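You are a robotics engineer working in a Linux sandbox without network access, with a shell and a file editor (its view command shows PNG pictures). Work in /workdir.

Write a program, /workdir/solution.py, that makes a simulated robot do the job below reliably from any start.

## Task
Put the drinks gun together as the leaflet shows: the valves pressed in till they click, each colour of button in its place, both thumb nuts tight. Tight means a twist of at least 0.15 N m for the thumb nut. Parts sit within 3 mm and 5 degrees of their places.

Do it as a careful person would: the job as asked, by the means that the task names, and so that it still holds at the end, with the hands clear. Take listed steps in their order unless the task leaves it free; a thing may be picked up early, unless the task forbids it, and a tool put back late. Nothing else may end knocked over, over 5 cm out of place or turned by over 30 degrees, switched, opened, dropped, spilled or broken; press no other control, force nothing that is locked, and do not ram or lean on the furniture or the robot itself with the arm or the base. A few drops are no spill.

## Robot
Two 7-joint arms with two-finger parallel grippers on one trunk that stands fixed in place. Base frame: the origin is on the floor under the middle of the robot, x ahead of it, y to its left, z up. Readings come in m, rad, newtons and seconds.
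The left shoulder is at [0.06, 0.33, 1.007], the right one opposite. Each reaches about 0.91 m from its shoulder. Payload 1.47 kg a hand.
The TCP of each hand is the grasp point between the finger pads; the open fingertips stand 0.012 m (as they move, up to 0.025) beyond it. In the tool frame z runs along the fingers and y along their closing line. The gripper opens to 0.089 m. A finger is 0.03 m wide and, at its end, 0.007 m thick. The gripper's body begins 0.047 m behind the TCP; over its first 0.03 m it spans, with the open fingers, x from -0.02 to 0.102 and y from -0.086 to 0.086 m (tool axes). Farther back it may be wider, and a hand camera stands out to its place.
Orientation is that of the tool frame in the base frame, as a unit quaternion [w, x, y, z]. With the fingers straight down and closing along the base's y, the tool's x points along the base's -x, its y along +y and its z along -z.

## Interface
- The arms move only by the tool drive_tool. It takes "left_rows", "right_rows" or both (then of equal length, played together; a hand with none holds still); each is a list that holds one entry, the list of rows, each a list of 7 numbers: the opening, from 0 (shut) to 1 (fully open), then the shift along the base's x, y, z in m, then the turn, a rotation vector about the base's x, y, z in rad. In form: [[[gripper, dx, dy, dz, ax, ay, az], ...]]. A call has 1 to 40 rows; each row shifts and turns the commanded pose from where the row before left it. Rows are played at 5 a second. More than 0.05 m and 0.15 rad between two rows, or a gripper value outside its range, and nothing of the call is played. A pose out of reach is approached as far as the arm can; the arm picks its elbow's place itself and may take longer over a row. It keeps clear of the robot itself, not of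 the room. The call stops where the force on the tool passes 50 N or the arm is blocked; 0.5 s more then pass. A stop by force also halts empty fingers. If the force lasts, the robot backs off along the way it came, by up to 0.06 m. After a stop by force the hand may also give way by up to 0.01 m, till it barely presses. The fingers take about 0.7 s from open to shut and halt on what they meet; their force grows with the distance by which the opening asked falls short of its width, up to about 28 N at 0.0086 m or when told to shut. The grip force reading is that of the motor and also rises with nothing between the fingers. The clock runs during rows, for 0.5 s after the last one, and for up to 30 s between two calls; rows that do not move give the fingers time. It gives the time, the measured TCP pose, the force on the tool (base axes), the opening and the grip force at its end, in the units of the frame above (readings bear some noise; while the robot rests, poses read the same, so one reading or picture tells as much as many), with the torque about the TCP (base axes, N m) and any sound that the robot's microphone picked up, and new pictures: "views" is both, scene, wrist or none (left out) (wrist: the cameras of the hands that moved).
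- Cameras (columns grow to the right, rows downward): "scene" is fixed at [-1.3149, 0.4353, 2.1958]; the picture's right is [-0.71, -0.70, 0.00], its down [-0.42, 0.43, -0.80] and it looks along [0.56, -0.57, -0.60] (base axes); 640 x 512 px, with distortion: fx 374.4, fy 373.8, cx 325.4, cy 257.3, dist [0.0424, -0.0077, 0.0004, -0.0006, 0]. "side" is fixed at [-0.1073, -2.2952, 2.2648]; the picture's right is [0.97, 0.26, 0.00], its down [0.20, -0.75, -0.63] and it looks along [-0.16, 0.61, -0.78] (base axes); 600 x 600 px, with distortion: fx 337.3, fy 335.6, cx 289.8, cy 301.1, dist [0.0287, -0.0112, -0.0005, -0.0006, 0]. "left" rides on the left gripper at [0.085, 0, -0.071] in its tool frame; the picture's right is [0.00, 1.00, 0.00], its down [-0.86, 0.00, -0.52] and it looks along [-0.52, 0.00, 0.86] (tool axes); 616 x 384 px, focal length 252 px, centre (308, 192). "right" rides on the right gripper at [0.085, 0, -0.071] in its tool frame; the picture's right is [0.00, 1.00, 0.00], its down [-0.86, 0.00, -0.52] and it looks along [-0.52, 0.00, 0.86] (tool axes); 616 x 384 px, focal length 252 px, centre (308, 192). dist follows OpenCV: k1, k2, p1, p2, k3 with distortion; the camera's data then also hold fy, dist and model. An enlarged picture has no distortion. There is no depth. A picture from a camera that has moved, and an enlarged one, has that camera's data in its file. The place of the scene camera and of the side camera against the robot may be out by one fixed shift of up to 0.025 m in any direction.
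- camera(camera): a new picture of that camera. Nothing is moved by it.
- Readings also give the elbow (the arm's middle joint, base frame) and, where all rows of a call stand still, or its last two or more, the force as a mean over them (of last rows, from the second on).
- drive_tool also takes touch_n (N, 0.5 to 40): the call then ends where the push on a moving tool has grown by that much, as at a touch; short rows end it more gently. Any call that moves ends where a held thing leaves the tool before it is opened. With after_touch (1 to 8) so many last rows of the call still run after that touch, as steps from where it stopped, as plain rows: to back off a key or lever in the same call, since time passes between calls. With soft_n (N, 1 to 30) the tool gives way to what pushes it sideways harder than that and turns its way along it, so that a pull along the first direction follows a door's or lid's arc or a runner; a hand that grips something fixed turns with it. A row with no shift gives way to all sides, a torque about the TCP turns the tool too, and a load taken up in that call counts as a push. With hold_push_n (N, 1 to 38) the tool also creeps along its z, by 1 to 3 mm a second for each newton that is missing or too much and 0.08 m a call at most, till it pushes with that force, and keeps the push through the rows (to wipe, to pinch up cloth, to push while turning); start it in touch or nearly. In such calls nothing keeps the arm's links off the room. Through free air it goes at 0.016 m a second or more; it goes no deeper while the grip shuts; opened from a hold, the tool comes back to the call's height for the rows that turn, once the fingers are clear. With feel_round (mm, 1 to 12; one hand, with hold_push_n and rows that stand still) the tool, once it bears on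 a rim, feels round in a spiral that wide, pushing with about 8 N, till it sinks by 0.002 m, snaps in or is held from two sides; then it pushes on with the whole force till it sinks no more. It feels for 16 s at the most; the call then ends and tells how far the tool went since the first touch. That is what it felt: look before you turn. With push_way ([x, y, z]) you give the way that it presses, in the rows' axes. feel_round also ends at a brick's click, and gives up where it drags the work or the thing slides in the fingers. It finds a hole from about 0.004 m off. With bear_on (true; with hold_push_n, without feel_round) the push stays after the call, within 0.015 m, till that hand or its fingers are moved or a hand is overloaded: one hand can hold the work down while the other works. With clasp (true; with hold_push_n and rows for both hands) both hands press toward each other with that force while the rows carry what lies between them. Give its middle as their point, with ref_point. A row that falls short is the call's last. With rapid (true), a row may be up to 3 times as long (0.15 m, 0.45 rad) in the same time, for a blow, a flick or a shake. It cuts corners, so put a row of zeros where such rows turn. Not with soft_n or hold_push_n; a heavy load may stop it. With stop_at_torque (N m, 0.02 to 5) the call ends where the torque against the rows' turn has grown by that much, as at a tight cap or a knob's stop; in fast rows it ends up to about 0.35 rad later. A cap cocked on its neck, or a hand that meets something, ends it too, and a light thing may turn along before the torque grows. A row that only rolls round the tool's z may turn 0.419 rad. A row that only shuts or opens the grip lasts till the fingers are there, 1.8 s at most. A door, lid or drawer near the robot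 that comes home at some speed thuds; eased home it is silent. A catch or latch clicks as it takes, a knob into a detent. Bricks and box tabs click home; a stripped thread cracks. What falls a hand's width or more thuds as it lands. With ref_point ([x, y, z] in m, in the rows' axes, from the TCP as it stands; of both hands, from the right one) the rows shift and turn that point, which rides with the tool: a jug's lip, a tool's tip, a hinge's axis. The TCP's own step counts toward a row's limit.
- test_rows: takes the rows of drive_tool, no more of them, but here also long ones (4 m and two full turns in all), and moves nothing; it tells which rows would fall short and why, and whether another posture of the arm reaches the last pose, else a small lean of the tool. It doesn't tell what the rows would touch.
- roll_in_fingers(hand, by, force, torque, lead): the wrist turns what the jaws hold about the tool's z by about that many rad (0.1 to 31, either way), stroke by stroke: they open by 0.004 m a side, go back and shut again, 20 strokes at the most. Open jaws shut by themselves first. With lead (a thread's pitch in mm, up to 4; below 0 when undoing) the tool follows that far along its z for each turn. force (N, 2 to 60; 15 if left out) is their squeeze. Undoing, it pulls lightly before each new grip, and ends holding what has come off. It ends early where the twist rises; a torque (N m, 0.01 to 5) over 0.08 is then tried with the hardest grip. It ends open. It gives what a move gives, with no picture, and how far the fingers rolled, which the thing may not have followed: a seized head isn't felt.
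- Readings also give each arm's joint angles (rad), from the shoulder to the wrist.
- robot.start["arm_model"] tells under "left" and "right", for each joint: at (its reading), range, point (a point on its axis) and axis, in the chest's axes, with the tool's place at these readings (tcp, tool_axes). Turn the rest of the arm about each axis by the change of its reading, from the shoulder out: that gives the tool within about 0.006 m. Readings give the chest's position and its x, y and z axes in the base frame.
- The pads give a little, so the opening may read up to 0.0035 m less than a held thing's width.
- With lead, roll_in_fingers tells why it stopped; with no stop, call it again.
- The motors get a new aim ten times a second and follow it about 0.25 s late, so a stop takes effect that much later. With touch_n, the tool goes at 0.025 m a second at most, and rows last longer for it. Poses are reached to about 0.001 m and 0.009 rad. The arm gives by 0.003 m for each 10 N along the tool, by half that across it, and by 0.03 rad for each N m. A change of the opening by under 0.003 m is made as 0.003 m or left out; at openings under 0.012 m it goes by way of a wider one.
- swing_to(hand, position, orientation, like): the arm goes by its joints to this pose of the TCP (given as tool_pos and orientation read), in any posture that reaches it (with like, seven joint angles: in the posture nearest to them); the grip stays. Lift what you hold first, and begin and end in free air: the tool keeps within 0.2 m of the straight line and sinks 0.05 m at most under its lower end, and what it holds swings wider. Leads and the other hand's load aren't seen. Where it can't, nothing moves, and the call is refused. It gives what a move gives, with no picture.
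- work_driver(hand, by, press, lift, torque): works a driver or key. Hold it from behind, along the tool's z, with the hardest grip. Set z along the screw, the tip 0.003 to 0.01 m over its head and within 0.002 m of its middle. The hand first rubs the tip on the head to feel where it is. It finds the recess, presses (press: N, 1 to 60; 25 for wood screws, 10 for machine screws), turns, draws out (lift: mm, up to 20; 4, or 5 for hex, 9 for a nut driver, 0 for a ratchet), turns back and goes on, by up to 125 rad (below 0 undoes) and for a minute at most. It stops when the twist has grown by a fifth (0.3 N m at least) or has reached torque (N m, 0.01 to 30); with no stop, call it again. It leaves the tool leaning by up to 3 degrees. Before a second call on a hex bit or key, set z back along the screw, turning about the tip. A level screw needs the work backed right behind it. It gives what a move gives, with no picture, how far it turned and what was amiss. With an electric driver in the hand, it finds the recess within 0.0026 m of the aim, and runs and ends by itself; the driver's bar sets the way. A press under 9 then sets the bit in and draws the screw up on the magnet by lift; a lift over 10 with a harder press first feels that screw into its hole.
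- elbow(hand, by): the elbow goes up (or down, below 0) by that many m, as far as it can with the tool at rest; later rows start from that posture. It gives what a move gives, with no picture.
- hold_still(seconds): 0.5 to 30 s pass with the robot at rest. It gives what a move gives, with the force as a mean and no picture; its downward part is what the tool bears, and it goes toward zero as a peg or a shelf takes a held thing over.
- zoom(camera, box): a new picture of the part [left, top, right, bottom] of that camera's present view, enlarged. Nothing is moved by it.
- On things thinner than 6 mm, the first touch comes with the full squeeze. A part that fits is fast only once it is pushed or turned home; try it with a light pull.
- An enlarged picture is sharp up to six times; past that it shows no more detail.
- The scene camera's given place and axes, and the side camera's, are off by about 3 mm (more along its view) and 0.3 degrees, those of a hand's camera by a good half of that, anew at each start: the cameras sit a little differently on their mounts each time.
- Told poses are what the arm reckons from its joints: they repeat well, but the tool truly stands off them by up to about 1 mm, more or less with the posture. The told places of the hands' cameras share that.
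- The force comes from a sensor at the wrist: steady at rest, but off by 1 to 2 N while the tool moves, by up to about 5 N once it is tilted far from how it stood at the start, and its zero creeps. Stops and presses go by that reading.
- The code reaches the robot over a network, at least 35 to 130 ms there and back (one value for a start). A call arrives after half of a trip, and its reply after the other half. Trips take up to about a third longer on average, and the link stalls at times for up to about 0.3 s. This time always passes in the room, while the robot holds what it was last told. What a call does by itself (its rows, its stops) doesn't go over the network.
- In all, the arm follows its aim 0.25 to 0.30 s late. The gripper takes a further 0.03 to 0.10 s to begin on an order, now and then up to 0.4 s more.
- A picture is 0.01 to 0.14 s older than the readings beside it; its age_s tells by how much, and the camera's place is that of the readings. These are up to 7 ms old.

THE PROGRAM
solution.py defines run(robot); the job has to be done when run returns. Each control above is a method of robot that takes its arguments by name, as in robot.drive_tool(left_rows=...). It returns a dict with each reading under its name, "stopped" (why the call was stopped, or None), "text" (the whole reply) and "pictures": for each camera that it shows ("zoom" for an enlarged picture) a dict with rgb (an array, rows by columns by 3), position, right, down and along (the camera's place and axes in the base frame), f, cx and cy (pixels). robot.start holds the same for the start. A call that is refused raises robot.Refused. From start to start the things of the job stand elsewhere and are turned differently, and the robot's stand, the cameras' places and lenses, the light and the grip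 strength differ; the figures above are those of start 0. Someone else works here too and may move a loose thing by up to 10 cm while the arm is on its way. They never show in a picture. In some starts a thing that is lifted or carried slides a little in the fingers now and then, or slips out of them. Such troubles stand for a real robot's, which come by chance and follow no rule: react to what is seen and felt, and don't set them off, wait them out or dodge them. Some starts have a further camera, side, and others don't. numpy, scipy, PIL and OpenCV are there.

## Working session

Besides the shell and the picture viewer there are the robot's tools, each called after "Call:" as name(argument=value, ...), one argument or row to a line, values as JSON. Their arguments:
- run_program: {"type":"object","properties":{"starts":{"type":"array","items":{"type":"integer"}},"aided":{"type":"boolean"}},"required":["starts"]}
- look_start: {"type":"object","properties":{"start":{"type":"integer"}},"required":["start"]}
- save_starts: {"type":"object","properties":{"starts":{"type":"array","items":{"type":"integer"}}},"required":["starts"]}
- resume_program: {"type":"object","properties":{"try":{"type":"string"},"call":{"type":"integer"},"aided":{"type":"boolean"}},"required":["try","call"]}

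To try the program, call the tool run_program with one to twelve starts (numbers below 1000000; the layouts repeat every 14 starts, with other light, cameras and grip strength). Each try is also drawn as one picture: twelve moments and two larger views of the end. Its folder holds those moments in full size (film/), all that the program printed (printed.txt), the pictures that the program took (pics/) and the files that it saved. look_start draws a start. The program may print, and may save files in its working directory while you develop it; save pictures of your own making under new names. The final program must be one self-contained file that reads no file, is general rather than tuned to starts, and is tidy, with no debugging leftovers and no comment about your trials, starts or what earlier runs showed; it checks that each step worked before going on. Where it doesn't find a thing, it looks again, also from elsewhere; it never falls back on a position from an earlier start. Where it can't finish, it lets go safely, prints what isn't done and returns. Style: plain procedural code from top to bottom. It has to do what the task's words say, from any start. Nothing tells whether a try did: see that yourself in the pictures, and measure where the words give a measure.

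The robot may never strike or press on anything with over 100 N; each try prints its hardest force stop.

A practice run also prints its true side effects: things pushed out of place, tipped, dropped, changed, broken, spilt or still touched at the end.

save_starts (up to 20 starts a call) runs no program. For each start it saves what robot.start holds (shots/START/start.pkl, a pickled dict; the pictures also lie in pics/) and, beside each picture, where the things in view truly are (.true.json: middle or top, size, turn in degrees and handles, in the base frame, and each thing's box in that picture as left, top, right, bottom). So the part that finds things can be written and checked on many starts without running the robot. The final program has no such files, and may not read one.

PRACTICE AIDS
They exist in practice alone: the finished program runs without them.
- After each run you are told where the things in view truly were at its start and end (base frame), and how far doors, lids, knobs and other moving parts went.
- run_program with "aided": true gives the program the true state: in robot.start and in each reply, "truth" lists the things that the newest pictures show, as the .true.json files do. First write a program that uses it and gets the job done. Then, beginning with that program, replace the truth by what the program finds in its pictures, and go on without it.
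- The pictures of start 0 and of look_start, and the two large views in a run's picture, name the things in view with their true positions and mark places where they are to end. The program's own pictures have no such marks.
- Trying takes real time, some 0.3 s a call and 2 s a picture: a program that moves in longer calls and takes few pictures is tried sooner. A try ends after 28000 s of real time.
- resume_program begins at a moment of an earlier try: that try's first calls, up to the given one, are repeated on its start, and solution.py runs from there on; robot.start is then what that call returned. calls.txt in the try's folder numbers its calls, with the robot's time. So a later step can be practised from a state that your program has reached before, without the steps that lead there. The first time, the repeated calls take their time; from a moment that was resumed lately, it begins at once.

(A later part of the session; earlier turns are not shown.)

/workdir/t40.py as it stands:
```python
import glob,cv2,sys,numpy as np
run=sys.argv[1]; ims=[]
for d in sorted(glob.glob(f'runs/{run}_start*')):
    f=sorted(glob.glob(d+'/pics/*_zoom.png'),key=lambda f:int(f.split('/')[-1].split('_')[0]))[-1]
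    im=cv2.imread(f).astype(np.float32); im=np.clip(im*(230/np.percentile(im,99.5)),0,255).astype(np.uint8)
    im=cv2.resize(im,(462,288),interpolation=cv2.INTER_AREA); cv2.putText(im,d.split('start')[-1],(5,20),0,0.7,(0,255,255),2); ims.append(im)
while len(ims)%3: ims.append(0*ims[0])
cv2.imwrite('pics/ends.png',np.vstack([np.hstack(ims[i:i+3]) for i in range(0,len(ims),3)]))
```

View /workdir/pics/ends.png

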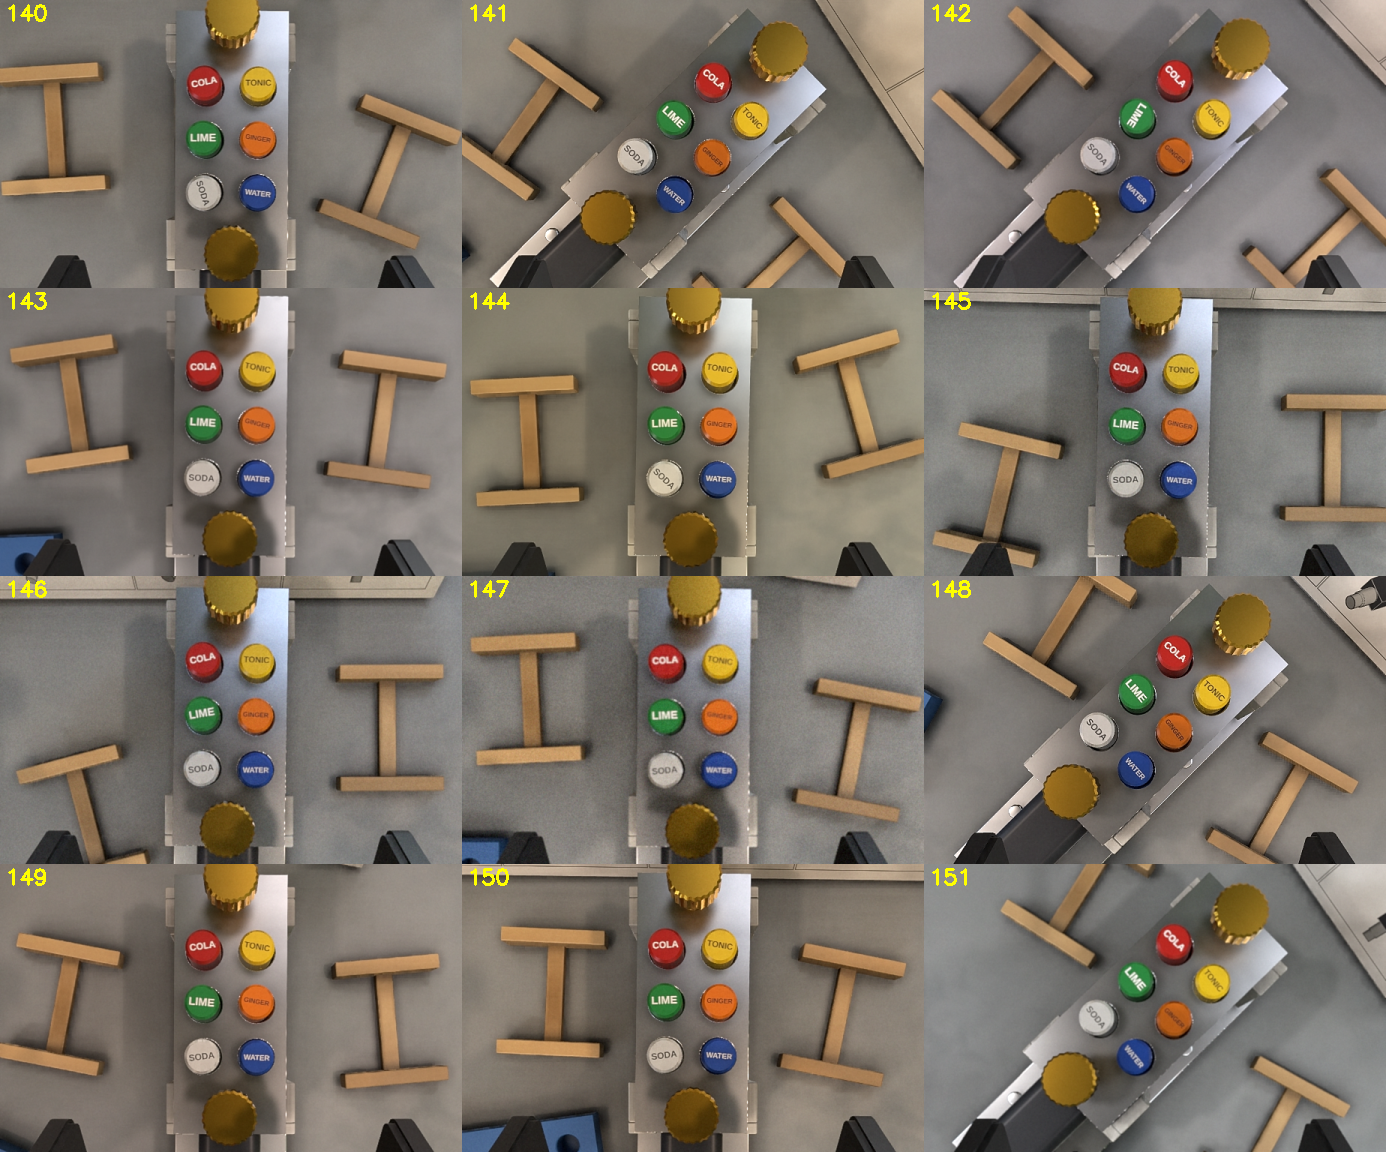

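View /workdir/runs/073_start141/film.png

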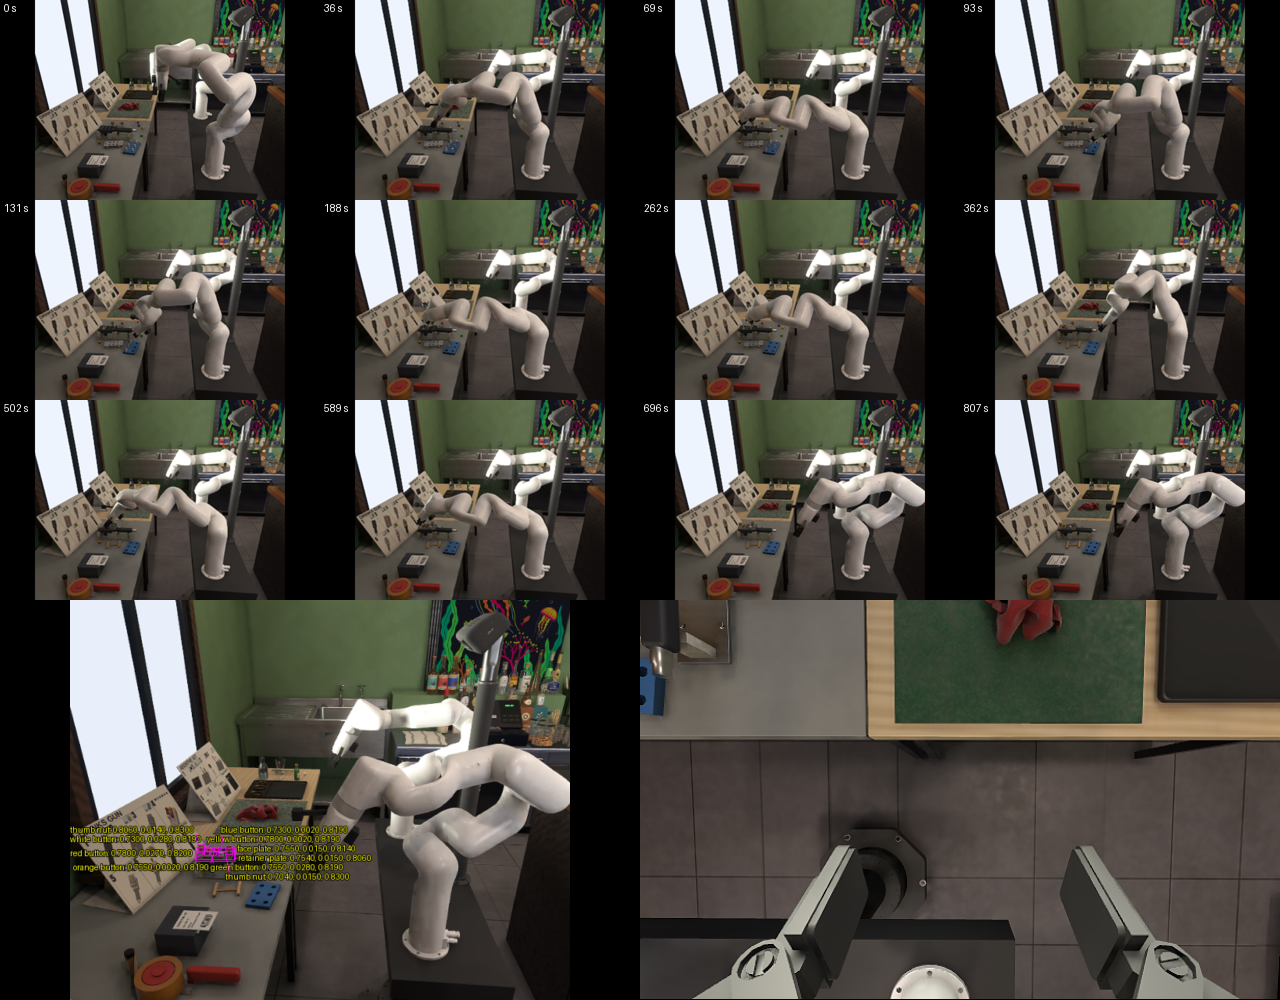

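Call:
run_program(
  starts=[152,153,154,155,156,157,158,159,160,161,166,167],
)

```text
start 152: the program ran to its end; ended at 850 s after 621 calls; force stops 0; side effects: none; picture: runs/074_start152/film.png
truly, at the start (base frame, m): red button middle [0.679, -0.13, 0.738], turned -108.0 degrees; yellow button middle [0.54, -0.086, 0.738], turned -128.0 degrees; green button middle [0.52, -0.02, 0.738], turned -96.0 degrees; orange button middle [0.588, -0.19, 0.738], turned -110.0 degrees; white button middle [0.61, -0.063, 0.738], turned -98.0 degrees; blue button middle [0.68, -0.046, 0.738], turned -93.0 degrees; retainer plate middle [0.755, 0.115, 0.744], turned -103.0 degrees; face plate middle [0.776, -0.107, 0.747], turned -76.0 degrees; valve cartridge middle [0.54, 0.221, 0.749], turned -79.0 degrees; valve cartridge middle [0.548, 0.18, 0.749], turned -79.0 degrees; valve cartridge middle [0.556, 0.139, 0.749], turned -79.0 degrees; valve cartridge middle [0.581, 0.23, 0.749], turned -79.0 degrees; valve cartridge middle [0.589, 0.188, 0.749], turned -79.0 degrees; valve cartridge middle [0.597, 0.147, 0.749], turned -79.0 degrees; thumb nut middle [0.748, 0.216, 0.741], turned -57.0 degrees; thumb nut middle [0.754, -0.2, 0.741], turned -83.0 degrees
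truly, at the end (base frame, m): red button middle [0.78, 0.027, 0.82], turned -94.0 degrees; yellow button middle [0.78, 0.002, 0.819], turned -96.0 degrees; green button middle [0.755, 0.027, 0.819], turned -91.0 degrees; orange button middle [0.755, 0.002, 0.82], turned -102.0 degrees; white button middle [0.73, 0.028, 0.819], turned -90.0 degrees; blue button middle [0.73, 0.002, 0.819], turned -78.0 degrees; retainer plate middle [0.755, 0.015, 0.806], turned -91.0 degrees; face plate middle [0.755, 0.014, 0.814], turned -91.0 degrees; valve cartridge middle [0.755, 0.002, 0.804], turned -110.0 degrees; valve cartridge middle [0.78, 0.002, 0.803], turned -116.0 degrees; valve cartridge middle [0.78, 0.027, 0.804], turned -78.0 degrees; valve cartridge middle [0.73, 0.002, 0.803], turned 86.0 degrees; valve cartridge middle [0.73, 0.027, 0.803], turned -78.0 degrees; valve cartridge middle [0.755, 0.027, 0.803], turned -77.0 degrees; thumb nut middle [0.806, 0.014, 0.83], turned -85.0 degrees; thumb nut middle [0.704, 0.015, 0.83], turned -39.0 degrees
valve: the part slipped out of the fingers
orange button: the fingers did not shut on it
The drinks gun is put together.

start 153: the program ran to its end; ended at 1056 s after 771 calls; force stops 0; side effects: none; picture: runs/074_start153/film.png
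truly, at the start (base frame, m): red button middle [0.419, 0.322, 0.738], turned -83.0 degrees; yellow button middle [0.556, 0.368, 0.738], turned -37.0 degrees; green button middle [0.349, 0.376, 0.738], turned -61.0 degrees; orange button middle [0.541, 0.264, 0.738], turned -75.0 degrees; white button middle [0.518, 0.426, 0.738], turned -28.0 degrees; blue button middle [0.482, 0.324, 0.738], turned -56.0 degrees; retainer plate middle [0.459, 0.623, 0.744], turned -40.0 degrees; face plate middle [0.618, 0.455, 0.747], turned -45.0 degrees; valve cartridge middle [0.297, 0.514, 0.749], turned -42.0 degrees; valve cartridge middle [0.329, 0.486, 0.749], turned -42.0 degrees; valve cartridge middle [0.294, 0.573, 0.749], turned -42.0 degrees; valve cartridge middle [0.325, 0.545, 0.749], turned -42.0 degrees; valve cartridge middle [0.357, 0.517, 0.749], turned -42.0 degrees; thumb nut middle [0.299, 0.67, 0.741], turned -24.0 degrees; thumb nut middle [0.666, 0.389, 0.741], turned -40.0 degrees; drinks gun middle [0.472, 0.493, 0.785], turned -45.0 degrees
truly, at the end (base frame, m): red button middle [0.532, 0.571, 0.82], turned -42.0 degrees; yellow button middle [0.549, 0.553, 0.82], turned -44.0 degrees; green button middle [0.514, 0.553, 0.819], turned -45.0 degrees; orange button middle [0.531, 0.536, 0.82], turned -51.0 degrees; white button middle [0.496, 0.536, 0.82], turned -43.0 degrees; blue button middle [0.514, 0.518, 0.82], turned -47.0 degrees; retainer plate middle [0.523, 0.545, 0.806], turned -45.0 degrees; face plate middle [0.522, 0.544, 0.814], turned -45.0 degrees; valve cartridge middle [0.55, 0.553, 0.804], turned -11.0 degrees; valve cartridge middle [0.514, 0.553, 0.803], turned 3.0 degrees; valve cartridge middle [0.532, 0.536,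 0.804], turned 17.0 degrees; valve cartridge middle [0.496, 0.536, 0.804], turned 3.0 degrees; valve cartridge middle [0.514, 0.518, 0.804], turned -27.0 degrees; thumb nut middle [0.487, 0.509, 0.83], turned -62.0 degrees; thumb nut middle [0.559, 0.58, 0.83], turned -30.0 degrees; drinks gun middle [0.471, 0.493, 0.785], turned -45.0 degrees
white button: the fingers met something on their way to it
nut: the part slipped out of the fingers
The drinks gun is put together.

start 154: the program ran to its end; ended at 742 s after 516 calls; force stops 0; side effects: none; picture: runs/074_start154/film.png
truly, at the start (base frame, m): red button middle [0.535, -0.042, 0.738], turned -108.0 degrees; yellow button middle [0.514, -0.13, 0.738], turned -64.0 degrees; green button middle [0.626, -0.137, 0.738], turned -82.0 degrees; orange button middle [0.672, -0.19, 0.738], turned -81.0 degrees; white button middle [0.63, -0.049, 0.738], turned -108.0 degrees; blue button middle [0.564, -0.119, 0.738], turned -62.0 degrees; retainer plate middle [0.774, 0.139, 0.744], turned -87.0 degrees; face plate middle [0.744, -0.095, 0.747], turned -112.0 degrees; valve cartridge middle [0.568, 0.19, 0.749], turned -107.0 degrees; valve cartridge middle [0.556, 0.15, 0.749], turned -107.0 degrees; valve cartridge middle [0.544, 0.11, 0.749], turned -107.0 degrees; valve cartridge middle [0.609, 0.178, 0.749], turned -107.0 degrees; valve cartridge middle [0.597, 0.138, 0.749], turned -107.0 degrees; valve cartridge middle [0.584, 0.098, 0.749], turned -107.0 degrees; thumb nut middle [0.68, 0.097, 0.741], turned -66.0 degrees; thumb nut middle [0.716, -0.183, 0.741], turned -116.0 degrees
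truly, at the end (base frame, m): red button middle [0.78, 0.027, 0.819], turned -76.0 degrees; yellow button middle [0.78, 0.002, 0.819], turned -96.0 degrees; green button middle [0.755, 0.028, 0.819], turned -84.0 degrees; orange button middle [0.755, 0.003, 0.819], turned -96.0 degrees; white button middle [0.73, 0.028, 0.819], turned -156.0 degrees; blue button middle [0.73, 0.003, 0.819], turned -97.0 degrees; retainer plate middle [0.755, 0.015, 0.806], turned -91.0 degrees; face plate middle [0.755, 0.015, 0.814], turned -90.0 degrees; valve cartridge middle [0.78, 0.027, 0.803], turned -107.0 degrees; valve cartridge middle [0.755, 0.027, 0.803], turned -107.0 degrees; valve cartridge middle [0.755, 0.002, 0.803], turned -122.0 degrees; valve cartridge middle [0.73, 0.027, 0.803], turned -108.0 degrees; valve cartridge middle [0.73, 0.002, 0.803], turned -121.0 degrees; thumb nut middle [0.806, 0.014, 0.83], turned -81.0 degrees; thumb nut middle [0.704, 0.015, 0.83], turned -120.0 degrees; shipping label middle [0.698, 0.355, 0.805], turned -90.0 degrees
The drinks gun is put together.

start 155: the program ran to its end; ended at 818 s after 536 calls; force stops 0; side effects: none; picture: runs/074_start155/film.png
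truly, at the start (base frame, m): red button middle [0.705, -0.169, 0.738], turned -97.0 degrees; yellow button middle [0.527, -0.107, 0.738], turned -92.0 degrees; green button middle [0.517, -0.002, 0.738], turned -107.0 degrees; orange button middle [0.578, -0.195, 0.738], turned -115.0 degrees; white button middle [0.619, -0.088, 0.738], turned -60.0 degrees; blue button middle [0.564, -0.144, 0.738], turned -98.0 degrees; retainer plate middle [0.688, 0.116, 0.744], turned -80.0 degrees; face plate middle [0.734, -0.084, 0.747], turned -90.0 degrees; valve cartridge middle [0.542, 0.187, 0.749], turned -97.0 degrees; valve cartridge middle [0.537, 0.145, 0.749], turned -97.0 degrees; valve cartridge middle [0.532, 0.104, 0.749], turned -97.0 degrees; valve cartridge middle [0.583, 0.182, 0.749], turned -97.0 degrees; valve cartridge middle [0.579, 0.141, 0.749], turned -97.0 degrees; valve cartridge middle [0.574, 0.099, 0.749], turned -97.0 degrees; thumb nut middle [0.791, 0.103, 0.741], turned -96.0 degrees; thumb nut middle [0.78, -0.159, 0.741], turned -109.0 degrees
truly, at the end (base frame, m): red button middle [0.78, 0.027, 0.819], turned -96.0 degrees; yellow button middle [0.779, 0.002, 0.819], turned -98.0 degrees; green button middle [0.755, 0.028, 0.819], turned -97.0 degrees; orange button middle [0.754, 0.003, 0.819], turned -111.0 degrees; white button middle [0.729, 0.028, 0.819], turned -92.0 degrees; blue button middle [0.729, 0.003, 0.819], turned -92.0 degrees; retainer plate middle [0.754, 0.014, 0.806], turned -91.0 degrees; face plate middle [0.754, 0.015, 0.814], turned -91.0 degrees; valve cartridge middle [0.73, 0.027, 0.803], turned -112.0 degrees; valve cartridge middle [0.755, 0.027, 0.803], turned -98.0 degrees; valve cartridge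 middle [0.78, 0.027, 0.803], turned -98.0 degrees; valve cartridge middle [0.73, 0.002, 0.803], turned -112.0 degrees; valve cartridge middle [0.755, 0.002, 0.803], turned -113.0 degrees; valve cartridge middle [0.78, 0.002, 0.803], turned -97.0 degrees; thumb nut middle [0.806, 0.014, 0.83], turned -113.0 degrees; thumb nut middle [0.704, 0.015, 0.83], turned -110.0 degrees
red button: it is no longer where it was seen
The drinks gun is put together.

start 156: the program ran to its end; ended at 659 s after 472 calls; force stops 0; side effects: none; picture: runs/074_start156/film.png
truly, at the start (base frame, m): red button middle [0.649, -0.148, 0.738], turned -98.0 degrees; yellow button middle [0.566, -0.196, 0.738], turned -73.0 degrees; green button middle [0.606, -0.048, 0.738], turned -119.0 degrees; orange button middle [0.554, -0.078, 0.738], turned -68.0 degrees; white button middle [0.638, -0.108, 0.738], turned -73.0 degrees; blue button middle [0.697, -0.11, 0.738], turned -84.0 degrees; retainer plate middle [0.719, 0.118, 0.744], turned -88.0 degrees; face plate middle [0.792, -0.116, 0.747], turned -91.0 degrees; valve cartridge middle [0.528, 0.203, 0.749], turned -63.0 degrees; valve cartridge middle [0.547, 0.166, 0.749], turned -63.0 degrees; valve cartridge middle [0.566, 0.129, 0.749], turned -63.0 degrees; valve cartridge middle [0.565, 0.222, 0.749], turned -63.0 degrees; valve cartridge middle [0.584, 0.185, 0.749], turned -63.0 degrees; valve cartridge middle [0.603, 0.148, 0.749], turned -63.0 degrees; thumb nut middle [0.685, 0.235, 0.741], turned -69.0 degrees; thumb nut middle [0.811, -0.186, 0.741], turned -57.0 degrees
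truly, at the end (base frame, m): red button middle [0.78, 0.027, 0.82], turned -95.0 degrees; yellow button middle [0.78, 0.002, 0.819], turned -97.0 degrees; green button middle [0.755, 0.028, 0.819], turned -155.0 degrees; orange button middle [0.755, 0.003, 0.819], turned -94.0 degrees; white button middle [0.73, 0.028, 0.82], turned -93.0 degrees; blue button middle [0.73, 0.003, 0.819], turned -95.0 degrees; retainer plate middle [0.755, 0.015, 0.806], turned -91.0 degrees; face plate middle [0.755, 0.015, 0.814], turned -91.0 degrees; valve cartridge middle [0.755, 0.027, 0.803], turned -78.0 degrees; valve cartridge middle [0.78, 0.002, 0.803], turned -93.0 degrees; valve cartridge middle [0.78, 0.027, 0.804], turned -63.0 degrees; valve cartridge middle [0.73, 0.002, 0.803], turned -92.0 degrees; valve cartridge middle [0.73, 0.027, 0.804], turned -64.0 degrees; valve cartridge middle [0.755, 0.002, 0.803], turned -79.0 degrees; thumb nut middle [0.806, 0.014, 0.83], turned -116.0 degrees; thumb nut middle [0.704, 0.015, 0.83], turned -43.0 degrees
The drinks gun is put together.

start 157: the program ran to its end; ended at 1084 s after 717 calls; force stops 0; side effects: none; picture: runs/074_start157/film.png
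truly, at the start (base frame, m): red button middle [0.583, -0.043, 0.738], turned -66.0 degrees; yellow button middle [0.51, -0.148, 0.738], turned -100.0 degrees; green button middle [0.653, -0.144, 0.738], turned -87.0 degrees; orange button middle [0.55, -0.12, 0.738], turned -106.0 degrees; white button middle [0.673, -0.041, 0.738], turned -73.0 degrees; blue button middle [0.601, -0.137, 0.738], turned -106.0 degrees; retainer plate middle [0.783, 0.126, 0.744], turned -82.0 degrees; face plate middle [0.772, -0.093, 0.747], turned -98.0 degrees; valve cartridge middle [0.626, 0.238, 0.749], turned -88.0 degrees; valve cartridge middle [0.628, 0.196, 0.749], turned -88.0 degrees; valve cartridge middle [0.629, 0.154, 0.749], turned -88.0 degrees; valve cartridge middle [0.668, 0.239, 0.749], turned -88.0 degrees; valve cartridge middle [0.67, 0.198, 0.749], turned -88.0 degrees; valve cartridge middle [0.671, 0.156, 0.749], turned -88.0 degrees; thumb nut middle [0.77, 0.232, 0.741], turned -78.0 degrees; thumb nut middle [0.7, -0.177, 0.741], turned -79.0 degrees
truly, at the end (base frame, m): red button middle [0.78, 0.027, 0.819], turned -87.0 degrees; yellow button middle [0.779, 0.002, 0.819], turned -108.0 degrees; green button middle [0.755, 0.027, 0.819], turned -81.0 degrees; orange button middle [0.754, 0.003, 0.819], turned -105.0 degrees; white button middle [0.73, 0.028, 0.819], turned -90.0 degrees; blue button middle [0.729, 0.003, 0.819], turned -99.0 degrees; retainer plate middle [0.754, 0.014, 0.806], turned -90.0 degrees; face plate middle [0.755, 0.015, 0.814], turned -90.0 degrees; valve cartridge middle [0.755, 0.002, 0.803], turned -102.0 degrees; valve cartridge middle [0.78, 0.002, 0.803], turned -103.0 degrees; valve cartridge middle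 [0.78, 0.027, 0.803], turned -87.0 degrees; valve cartridge middle [0.73, 0.002, 0.803], turned -162.0 degrees; valve cartridge middle [0.73, 0.027, 0.803], turned 179.0 degrees; valve cartridge middle [0.755, 0.027, 0.803], turned -87.0 degrees; thumb nut middle [0.806, 0.014, 0.83], turned -140.0 degrees; thumb nut middle [0.704, 0.015, 0.83], turned -97.0 degrees
valve: the part slipped out of the fingers
nut: it would not go into its place
The drinks gun is put together.

start 158: the program ran to its end; ended at 717 s after 516 calls; force stops 0; side effects: none; picture: runs/074_start158/film.png
truly, at the start (base frame, m): red button middle [0.675, -0.13, 0.738], turned -101.0 degrees; yellow button middle [0.591, -0.173, 0.738], turned -111.0 degrees; green button middle [0.683, -0.07, 0.738], turned -80.0 degrees; orange button middle [0.526, -0.086, 0.738], turned -100.0 degrees; white button middle [0.624, -0.058, 0.738], turned -117.0 degrees; blue button middle [0.655, -0.175, 0.738], turned -74.0 degrees; retainer plate middle [0.755, 0.132, 0.744], turned -87.0 degrees; face plate middle [0.782, -0.103, 0.747], turned -74.0 degrees; valve cartridge middle [0.592, 0.213, 0.749], turned -86.0 degrees; valve cartridge middle [0.595, 0.172, 0.749], turned -86.0 degrees; valve cartridge middle [0.598, 0.13, 0.749], turned -86.0 degrees; valve cartridge middle [0.634, 0.217, 0.749], turned -86.0 degrees; valve cartridge middle [0.637, 0.175, 0.749], turned -86.0 degrees; valve cartridge middle [0.64, 0.133, 0.749], turned -86.0 degrees; thumb nut middle [0.748, 0.213, 0.741], turned -94.0 degrees; thumb nut middle [0.77, -0.195, 0.741], turned -82.0 degrees
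truly, at the end (base frame, m): red button middle [0.78, 0.027, 0.82], turned -90.0 degrees; yellow button middle [0.78, 0.002, 0.82], turned -97.0 degrees; green button middle [0.755, 0.028, 0.819], turned -88.0 degrees; orange button middle [0.754, 0.003, 0.819], turned -94.0 degrees; white button middle [0.73, 0.028, 0.819], turned -84.0 degrees; blue button middle [0.73, 0.003, 0.82], turned -98.0 degrees; retainer plate middle [0.755, 0.015, 0.806], turned -91.0 degrees; face plate middle [0.755, 0.014, 0.814], turned -91.0 degrees; valve cartridge middle [0.755, 0.002, 0.803], turned -116.0 degrees; valve cartridge middle [0.78, 0.002, 0.804], turned -100.0 degrees; valve cartridge middle [0.78, 0.027, 0.804], turned -85.0 degrees; valve cartridge middle [0.73, 0.002, 0.804], turned -100.0 degrees; valve cartridge middle [0.73, 0.027, 0.803], turned -85.0 degrees; valve cartridge middle [0.755, 0.027, 0.803], turned -85.0 degrees; thumb nut middle [0.806, 0.014, 0.83], turned -142.0 degrees; thumb nut middle [0.704, 0.015, 0.83], turned -56.0 degrees
The drinks gun is put together.

start 159: the program ran to its end; ended at 811 s after 540 calls; force stops 0; side effects: none; picture: runs/074_start159/film.png
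truly, at the start (base frame, m): red button middle [0.539, -0.062, 0.738], turned -67.0 degrees; yellow button middle [0.656, -0.143, 0.738], turned -73.0 degrees; green button middle [0.589, -0.084, 0.738], turned -102.0 degrees; orange button middle [0.524, -0.146, 0.738], turned -122.0 degrees; white button middle [0.651, -0.094, 0.738], turned -73.0 degrees; blue button middle [0.7, -0.04, 0.738], turned -95.0 degrees; retainer plate middle [0.718, 0.123, 0.744], turned -103.0 degrees; face plate middle [0.746, -0.113, 0.747], turned -90.0 degrees; valve cartridge middle [0.569, 0.199, 0.749], turned -102.0 degrees; valve cartridge middle [0.56, 0.158, 0.749], turned -102.0 degrees; valve cartridge middle [0.551, 0.116, 0.749], turned -102.0 degrees; valve cartridge middle [0.61, 0.19, 0.749], turned -102.0 degrees; valve cartridge middle [0.601, 0.149, 0.749], turned -102.0 degrees; valve cartridge middle [0.592, 0.108, 0.749], turned -102.0 degrees; thumb nut middle [0.749, 0.207, 0.741], turned -89.0 degrees; thumb nut middle [0.705, -0.186, 0.741], turned -100.0 degrees
truly, at the end (base frame, m): red button middle [0.78, 0.028, 0.82], turned -87.0 degrees; yellow button middle [0.779, 0.003, 0.819], turned -91.0 degrees; green button middle [0.755, 0.028, 0.819], turned -92.0 degrees; orange button middle [0.754, 0.003, 0.819], turned -97.0 degrees; white button middle [0.729, 0.028, 0.819], turned -93.0 degrees; blue button middle [0.729, 0.003, 0.819], turned -96.0 degrees; retainer plate middle [0.755, 0.015, 0.806], turned -91.0 degrees; face plate middle [0.755, 0.015, 0.814], turned -91.0 degrees; valve cartridge middle [0.78, 0.027, 0.804], turned -117.0 degrees; valve cartridge middle [0.78, 0.002, 0.803], turned -118.0 degrees; valve cartridge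 middle [0.755, 0.027, 0.803], turned -103.0 degrees; valve cartridge middle [0.755, 0.002, 0.803], turned -133.0 degrees; valve cartridge middle [0.73, 0.027, 0.803], turned -103.0 degrees; valve cartridge middle [0.73, 0.002, 0.803], turned -119.0 degrees; thumb nut middle [0.806, 0.014, 0.83], turned -119.0 degrees; thumb nut middle [0.704, 0.015, 0.83], turned -105.0 degrees
The drinks gun is put together.

start 160: the program ran to its end; ended at 695 s after 500 calls; force stops 1, the hardest at 50 N; side effects: none; picture: runs/074_start160/film.png
truly, at the start (base frame, m): red button middle [0.54, -0.077, 0.738], turned -81.0 degrees; yellow button middle [0.562, -0.189, 0.738], turned -56.0 degrees; green button middle [0.586, -0.094, 0.738], turned -77.0 degrees; orange button middle [0.632, -0.189, 0.738], turned -69.0 degrees; white button middle [0.652, -0.096, 0.738], turned -73.0 degrees; blue button middle [0.578, -0.132, 0.738], turned -92.0 degrees; retainer plate middle [0.694, 0.118, 0.744], turned -75.0 degrees; face plate middle [0.759, -0.097, 0.747], turned -89.0 degrees; valve cartridge middle [0.522, 0.196, 0.749], turned -81.0 degrees; valve cartridge middle [0.528, 0.155, 0.749], turned -81.0 degrees; valve cartridge middle [0.535, 0.113, 0.749], turned -81.0 degrees; valve cartridge middle [0.563, 0.203, 0.749], turned -81.0 degrees; valve cartridge middle [0.57, 0.161, 0.749], turned -81.0 degrees; valve cartridge middle [0.577, 0.12, 0.749], turned -81.0 degrees; thumb nut middle [0.665, 0.206, 0.741], turned -120.0 degrees; thumb nut middle [0.756, -0.167, 0.741], turned -109.0 degrees
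truly, at the end (base frame, m): red button middle [0.78, 0.027, 0.819], turned -86.0 degrees; yellow button middle [0.78, 0.003, 0.819], turned -100.0 degrees; green button middle [0.755, 0.028, 0.819], turned -92.0 degrees; orange button middle [0.754, 0.003, 0.819], turned -96.0 degrees; white button middle [0.729, 0.028, 0.819], turned -88.0 degrees; blue button middle [0.729, 0.003, 0.819], turned -99.0 degrees; retainer plate middle [0.754, 0.015, 0.806], turned -91.0 degrees; face plate middle [0.755, 0.015, 0.814], turned -91.0 degrees; valve cartridge middle [0.78, 0.027, 0.803], turned -80.0 degrees; valve cartridge middle [0.755, 0.027, 0.803], turned -81.0 degrees; valve cartridge middle [0.73, 0.027, 0.803], turned -83.0 degrees; valve cartridge middle [0.73, 0.002, 0.803], turned -96.0 degrees; thumb nut middle [0.806, 0.014, 0.83], turned -151.0 degrees; thumb nut middle [0.704, 0.015, 0.83], turned -135.0 degrees; shipping label middle [0.698, 0.355, 0.805], turned -90.0 degrees; valve rack middle [0.549, 0.158, 0.737], turned -81.0 degrees
The drinks gun is put together.

start 161: the program ran to its end; ended at 786 s after 554 calls; force stops 0; side effects: none; picture: runs/074_start161/film.png
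truly, at the start (base frame, m): red button middle [0.637, -0.132, 0.738], turned -81.0 degrees; yellow button middle [0.549, -0.162, 0.738], turned -79.0 degrees; green button middle [0.583, -0.056, 0.738], turned -95.0 degrees; orange button middle [0.754, -0.199, 0.738], turned -108.0 degrees; white button middle [0.633, -0.068, 0.738], turned -96.0 degrees; blue button middle [0.62, -0.191, 0.738], turned -101.0 degrees; retainer plate middle [0.777, 0.129, 0.744], turned -87.0 degrees; face plate middle [0.742, -0.1, 0.747], turned -101.0 degrees; valve cartridge middle [0.618, 0.251, 0.749], turned -90.0 degrees; valve cartridge middle [0.618, 0.209, 0.749], turned -90.0 degrees; valve cartridge middle [0.618, 0.167, 0.749], turned -90.0 degrees; valve cartridge middle [0.66, 0.251, 0.749], turned -90.0 degrees; valve cartridge middle [0.66, 0.209, 0.749], turned -90.0 degrees; valve cartridge middle [0.66, 0.167, 0.749], turned -90.0 degrees; thumb nut middle [0.66, 0.091, 0.741], turned -124.0 degrees; thumb nut middle [0.703, -0.185, 0.741], turned -124.0 degrees
truly, at the end (base frame, m): red button middle [0.78, 0.028, 0.819], turned -79.0 degrees; yellow button middle [0.779, 0.003, 0.819], turned -94.0 degrees; green button middle [0.755, 0.028, 0.819], turned -88.0 degrees; orange button middle [0.754, 0.003, 0.819], turned -96.0 degrees; white button middle [0.73, 0.028, 0.82], turned -90.0 degrees; blue button middle [0.729, 0.003, 0.819], turned -98.0 degrees; retainer plate middle [0.755, 0.015, 0.806], turned -91.0 degrees; face plate middle [0.755, 0.015, 0.814], turned -91.0 degrees; valve cartridge middle [0.78, 0.027, 0.803], turned -167.0 degrees; valve cartridge middle [0.78, 0.002, 0.803], turned -120.0 degrees; valve cartridge middle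 [0.755, 0.027, 0.803], turned -91.0 degrees; valve cartridge middle [0.755, 0.002, 0.803], turned -121.0 degrees; valve cartridge middle [0.73, 0.027, 0.804], turned -91.0 degrees; valve cartridge middle [0.73, 0.002, 0.803], turned -105.0 degrees; thumb nut middle [0.806, 0.014, 0.83], turned -142.0 degrees; thumb nut middle [0.704, 0.015, 0.83], turned -128.0 degrees
white button: the fingers did not shut on it
The drinks gun is put together.

start 166: the program ran to its end; ended at 746 s after 540 calls; force stops 0; side effects: none; picture: runs/074_start166/film.png
truly, at the start (base frame, m): red button middle [0.679, -0.13, 0.738], turned -108.0 degrees; yellow button middle [0.54, -0.086, 0.738], turned -128.0 degrees; green button middle [0.52, -0.02, 0.738], turned -96.0 degrees; orange button middle [0.588, -0.19, 0.738], turned -110.0 degrees; white button middle [0.61, -0.063, 0.738], turned -98.0 degrees; blue button middle [0.68, -0.046, 0.738], turned -93.0 degrees; retainer plate middle [0.755, 0.115, 0.744], turned -103.0 degrees; face plate middle [0.776, -0.107, 0.747], turned -76.0 degrees; valve cartridge middle [0.54, 0.221, 0.749], turned -79.0 degrees; valve cartridge middle [0.548, 0.18, 0.749], turned -79.0 degrees; valve cartridge middle [0.556, 0.139, 0.749], turned -79.0 degrees; valve cartridge middle [0.581, 0.23, 0.749], turned -79.0 degrees; valve cartridge middle [0.589, 0.188, 0.749], turned -79.0 degrees; valve cartridge middle [0.597, 0.147, 0.749], turned -79.0 degrees; thumb nut middle [0.748, 0.216, 0.741], turned -57.0 degrees; thumb nut middle [0.754, -0.2, 0.741], turned -83.0 degrees
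truly, at the end (base frame, m): red button middle [0.78, 0.027, 0.819], turned -98.0 degrees; yellow button middle [0.78, 0.002, 0.819], turned -96.0 degrees; green button middle [0.755, 0.028, 0.819], turned -93.0 degrees; orange button middle [0.754, 0.003, 0.819], turned -95.0 degrees; white button middle [0.729, 0.028, 0.819], turned -86.0 degrees; blue button middle [0.729, 0.003, 0.819], turned -105.0 degrees; retainer plate middle [0.755, 0.014, 0.806], turned -91.0 degrees; face plate middle [0.755, 0.015, 0.814], turned -91.0 degrees; valve cartridge middle [0.78, 0.027, 0.803], turned -95.0 degrees; valve cartridge middle [0.78, 0.002, 0.803], turned -94.0 degrees; valve cartridge middle [0.755, 0.002, 0.803], turned -93.0 degrees; valve cartridge middle [0.755, 0.027, 0.803], turned -94.0 degrees; valve cartridge middle [0.73, 0.027, 0.803], turned -80.0 degrees; valve cartridge middle [0.73, 0.002, 0.803], turned -94.0 degrees; thumb nut middle [0.806, 0.014, 0.83], turned -88.0 degrees; thumb nut middle [0.704, 0.015, 0.83], turned -39.0 degrees
blue button: the fingers met something on their way to it
The drinks gun is put together.

start 167: the program ran to its end; ended at 846 s after 604 calls; force stops 0; side effects: none; picture: runs/074_start167/film.png
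truly, at the start (base frame, m): red button middle [0.419, 0.322, 0.738], turned -83.0 degrees; yellow button middle [0.556, 0.368, 0.738], turned -37.0 degrees; green button middle [0.349, 0.376, 0.738], turned -61.0 degrees; orange button middle [0.541, 0.264, 0.738], turned -75.0 degrees; white button middle [0.518, 0.426, 0.738], turned -28.0 degrees; blue button middle [0.482, 0.324, 0.738], turned -56.0 degrees; retainer plate middle [0.459, 0.623, 0.744], turned -40.0 degrees; face plate middle [0.618, 0.455, 0.747], turned -45.0 degrees; valve cartridge middle [0.266, 0.542, 0.749], turned -42.0 degrees; valve cartridge middle [0.297, 0.514, 0.749], turned -42.0 degrees; valve cartridge middle [0.329, 0.486, 0.749], turned -42.0 degrees; valve cartridge middle [0.294, 0.573, 0.749], turned -42.0 degrees; valve cartridge middle [0.325, 0.545, 0.749], turned -42.0 degrees; valve cartridge middle [0.357, 0.517, 0.749], turned -42.0 degrees; thumb nut middle [0.299, 0.67, 0.741], turned -24.0 degrees; thumb nut middle [0.666, 0.389, 0.741], turned -40.0 degrees
truly, at the end (base frame, m): red button middle [0.532, 0.571, 0.819], turned -46.0 degrees; yellow button middle [0.549, 0.553, 0.819], turned -52.0 degrees; green button middle [0.514, 0.554, 0.819], turned -51.0 degrees; orange button middle [0.531, 0.536, 0.819], turned -53.0 degrees; white button middle [0.496, 0.536, 0.819], turned -45.0 degrees; blue button middle [0.514, 0.518, 0.82], turned -58.0 degrees; retainer plate middle [0.523, 0.545, 0.806], turned -45.0 degrees; face plate middle [0.523, 0.545, 0.814], turned -46.0 degrees; valve cartridge middle [0.532, 0.571, 0.803], turned -12.0 degrees; valve cartridge middle [0.55, 0.553, 0.803], turned -12.0 degrees; valve cartridge middle [0.514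, 0.553, 0.803], turned 4.0 degrees; valve cartridge middle [0.532, 0.536, 0.803], turned 16.0 degrees; valve cartridge middle [0.497, 0.536, 0.803], turned 3.0 degrees; valve cartridge middle [0.514, 0.518, 0.804], turned -26.0 degrees; thumb nut middle [0.559, 0.58, 0.83], turned -146.0 degrees; thumb nut middle [0.487, 0.509, 0.83], turned -45.0 degrees
white button: the fingers met something on their way to it
The drinks gun is put together.
```

```bash
cd /workdir && python3 t40.py 074 && cat t41.py && for s in 153 154 160; do ls runs/074_start$s/pics | grep png | tr '\n' ' ' | cut -c1-900; echo; done
```

```text
import cv2,sys,numpy as np
ims=[]
for a in sys.argv[3:]:
    s,ns=a.split(':')
    for n in ns.split(','):
        im=cv2.imread(f'runs/{sys.argv[1]}_start{s}/pics/{int(n):03d}_zoom.png').astype(np.float32); im=np.clip(im*(230/np.percentile(im,99.5)),0,255).astype(np.uint8)
        im=cv2.resize(im,(370,230),interpolation=cv2.INTER_AREA); cv2.putText(im,f'{s}:{n}',(5,20),0,0.6,(0,255,255),2); ims.append(im)
while len(ims)%4: ims.append(0*ims[0])
cv2.imwrite(sys.argv[2],np.vstack([np.hstack(ims[i:i+4]) for i in range(0,len(ims),4)]))
000_left.png 000_right.png 000_scene.png 000_side.png 006_zoom.png 007_right.png 013_zoom.png 014_zoom.png 023_zoom.png 027_zoom.png 030_zoom.png 034_zoom.png 037_zoom.png 040_zoom.png 054_zoom.png 057_zoom.png 066_zoom.png 089_zoom.png 094_zoom.png 102_zoom.png 125_zoom.png 129_zoom.png 137_zoom.png 158_zoom.png 162_zoom.png 170_zoom.png 197_zoom.png 203_zoom.png 207_zoom.png 214_zoom.png 242_zoom.png 246_zoom.png 254_zoom.png 273_zoom.png 277_zoom.png 283_zoom.png 286_zoom.png 293_zoom.png 322_zoom.png 335_zoom.png 339_zoom.png 346_zoom.png 353_zoom.png 360_zoom.png 363_zoom.png 370_zoom.png 378_zoom.png 391_zoom.png 394_zoom.png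 402_zoom.png 410_zoom.png 427_zoom.png 430_zoom.png 438_zoom.png 447_zoom.png 453_zoom.png 456_zoom.png 462_zoom.png 466_zoom.png 469_zoom.png 472_zoom.png 475_zoom.png 478_zoom.png 482_zoom.png 485_zoom.png 492_zoom.png 500_zoom.png 513_zoom.png 516_zoom.png 

000_left.png 000_right.png 000_scene.png 000_side.png 006_zoom.png 007_left.png 011_zoom.png 020_zoom.png 024_zoom.png 027_zoom.png 031_zoom.png 034_zoom.png 037_zoom.png 042_zoom.png 046_zoom.png 054_zoom.png 076_zoom.png 081_zoom.png 089_zoom.png 112_zoom.png 117_zoom.png 125_zoom.png 146_zoom.png 150_zoom.png 158_zoom.png 182_zoom.png 186_zoom.png 194_zoom.png 214_zoom.png 218_zoom.png 226_zoom.png 246_zoom.png 250_zoom.png 253_zoom.png 261_zoom.png 273_zoom.png 277_zoom.png 285_zoom.png 292_zoom.png 296_zoom.png 304_zoom.png 311_zoom.png 316_zoom.png 323_zoom.png 331_zoom.png 335_zoom.png 342_zoom.png 351_zoom.png 355_zoom.png 362_zoom.png 374_zoom.png 378_zoom.png 386_zoom.png 394_zoom.png 398_zoom.png 401_zoom.png 409_zoom.png 431_zoom.png 435_zoom.png 443_zoom.png 449_zoom.png 503_zoom.png 508_zoom.png 515_zoom.png 565_zoom.png 

000_left.png 000_right.png 000_scene.png 000_side.png 006_zoom.png 007_left.png 011_zoom.png 020_zoom.png 024_zoom.png 027_zoom.png 031_zoom.png 034_zoom.png 037_zoom.png 042_zoom.png 045_zoom.png 054_zoom.png 077_zoom.png 082_zoom.png 091_zoom.png 113_zoom.png 117_zoom.png 125_zoom.png 148_zoom.png 153_zoom.png 161_zoom.png 181_zoom.png 186_zoom.png 193_zoom.png 218_zoom.png 222_zoom.png 230_zoom.png 251_zoom.png 256_zoom.png 259_zoom.png 267_zoom.png 279_zoom.png 283_zoom.png 290_zoom.png 298_zoom.png 302_zoom.png 310_zoom.png 317_zoom.png 321_zoom.png 329_zoom.png 336_zoom.png 340_zoom.png 348_zoom.png 355_zoom.png 359_zoom.png 367_zoom.png 374_zoom.png 378_zoom.png 386_zoom.png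 393_zoom.png 397_zoom.png 400_zoom.png 408_zoom.png 419_zoom.png 424_zoom.png 431_zoom.png 482_zoom.png 487_zoom.png 494_zoom.png 549_zoom.png 
```

View /workdir/pics/ends.png

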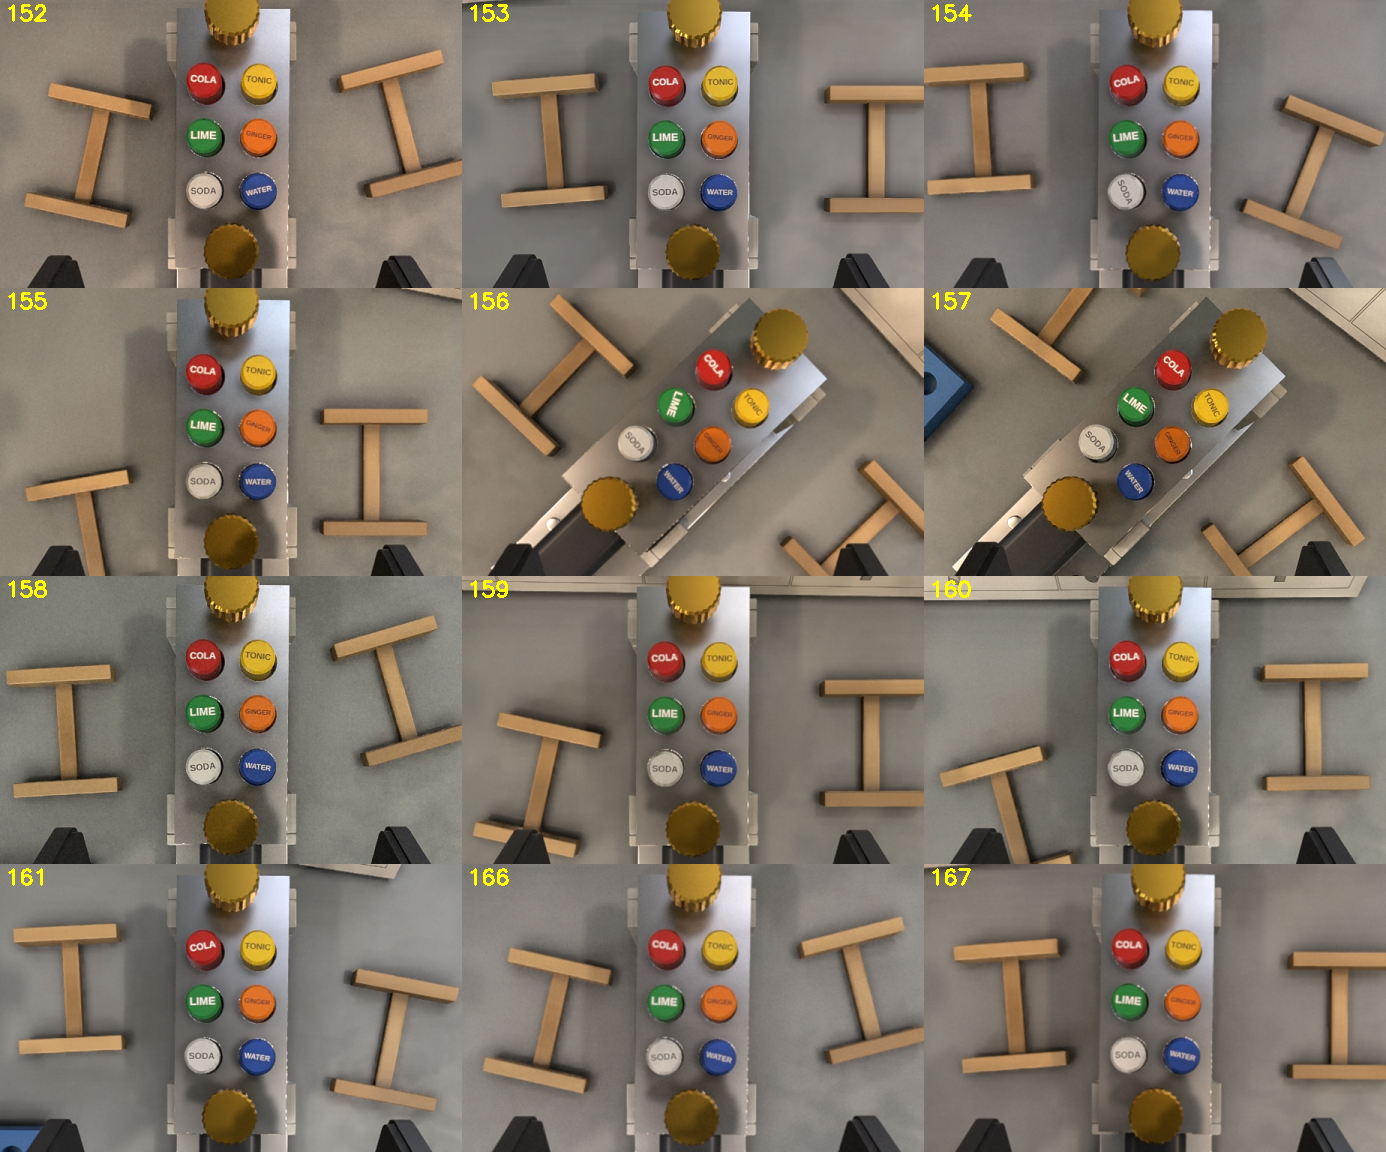

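```bash
cd /workdir && python3 t41.py 074 pics/valves.png 153:273,277,322,335 154:246,250,273,277 160:251,256,279,283; cmp solution.py final_v5.py && cmp solution.py runs/074_start167/solution.py && echo "solution.py is the tried file"
```

```text
solution.py is the tried file
```

View /workdir/pics/valves.png

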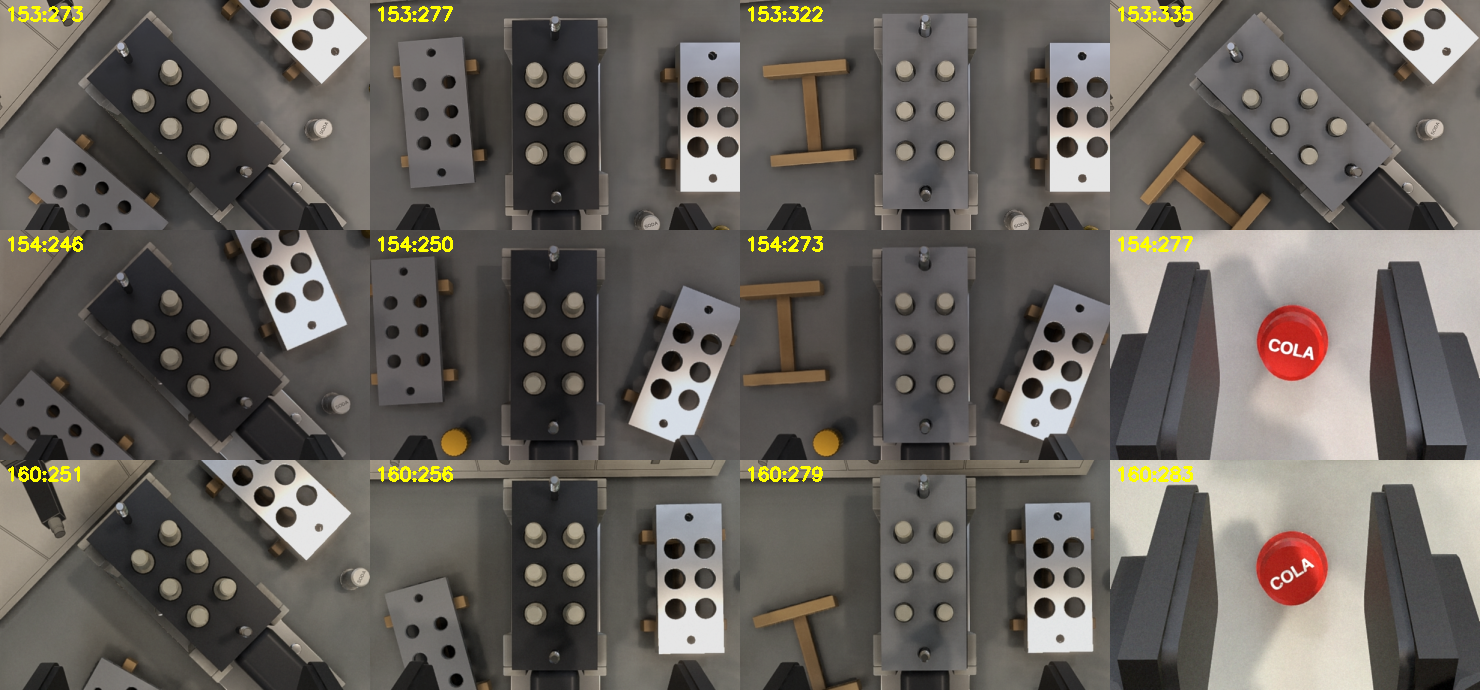

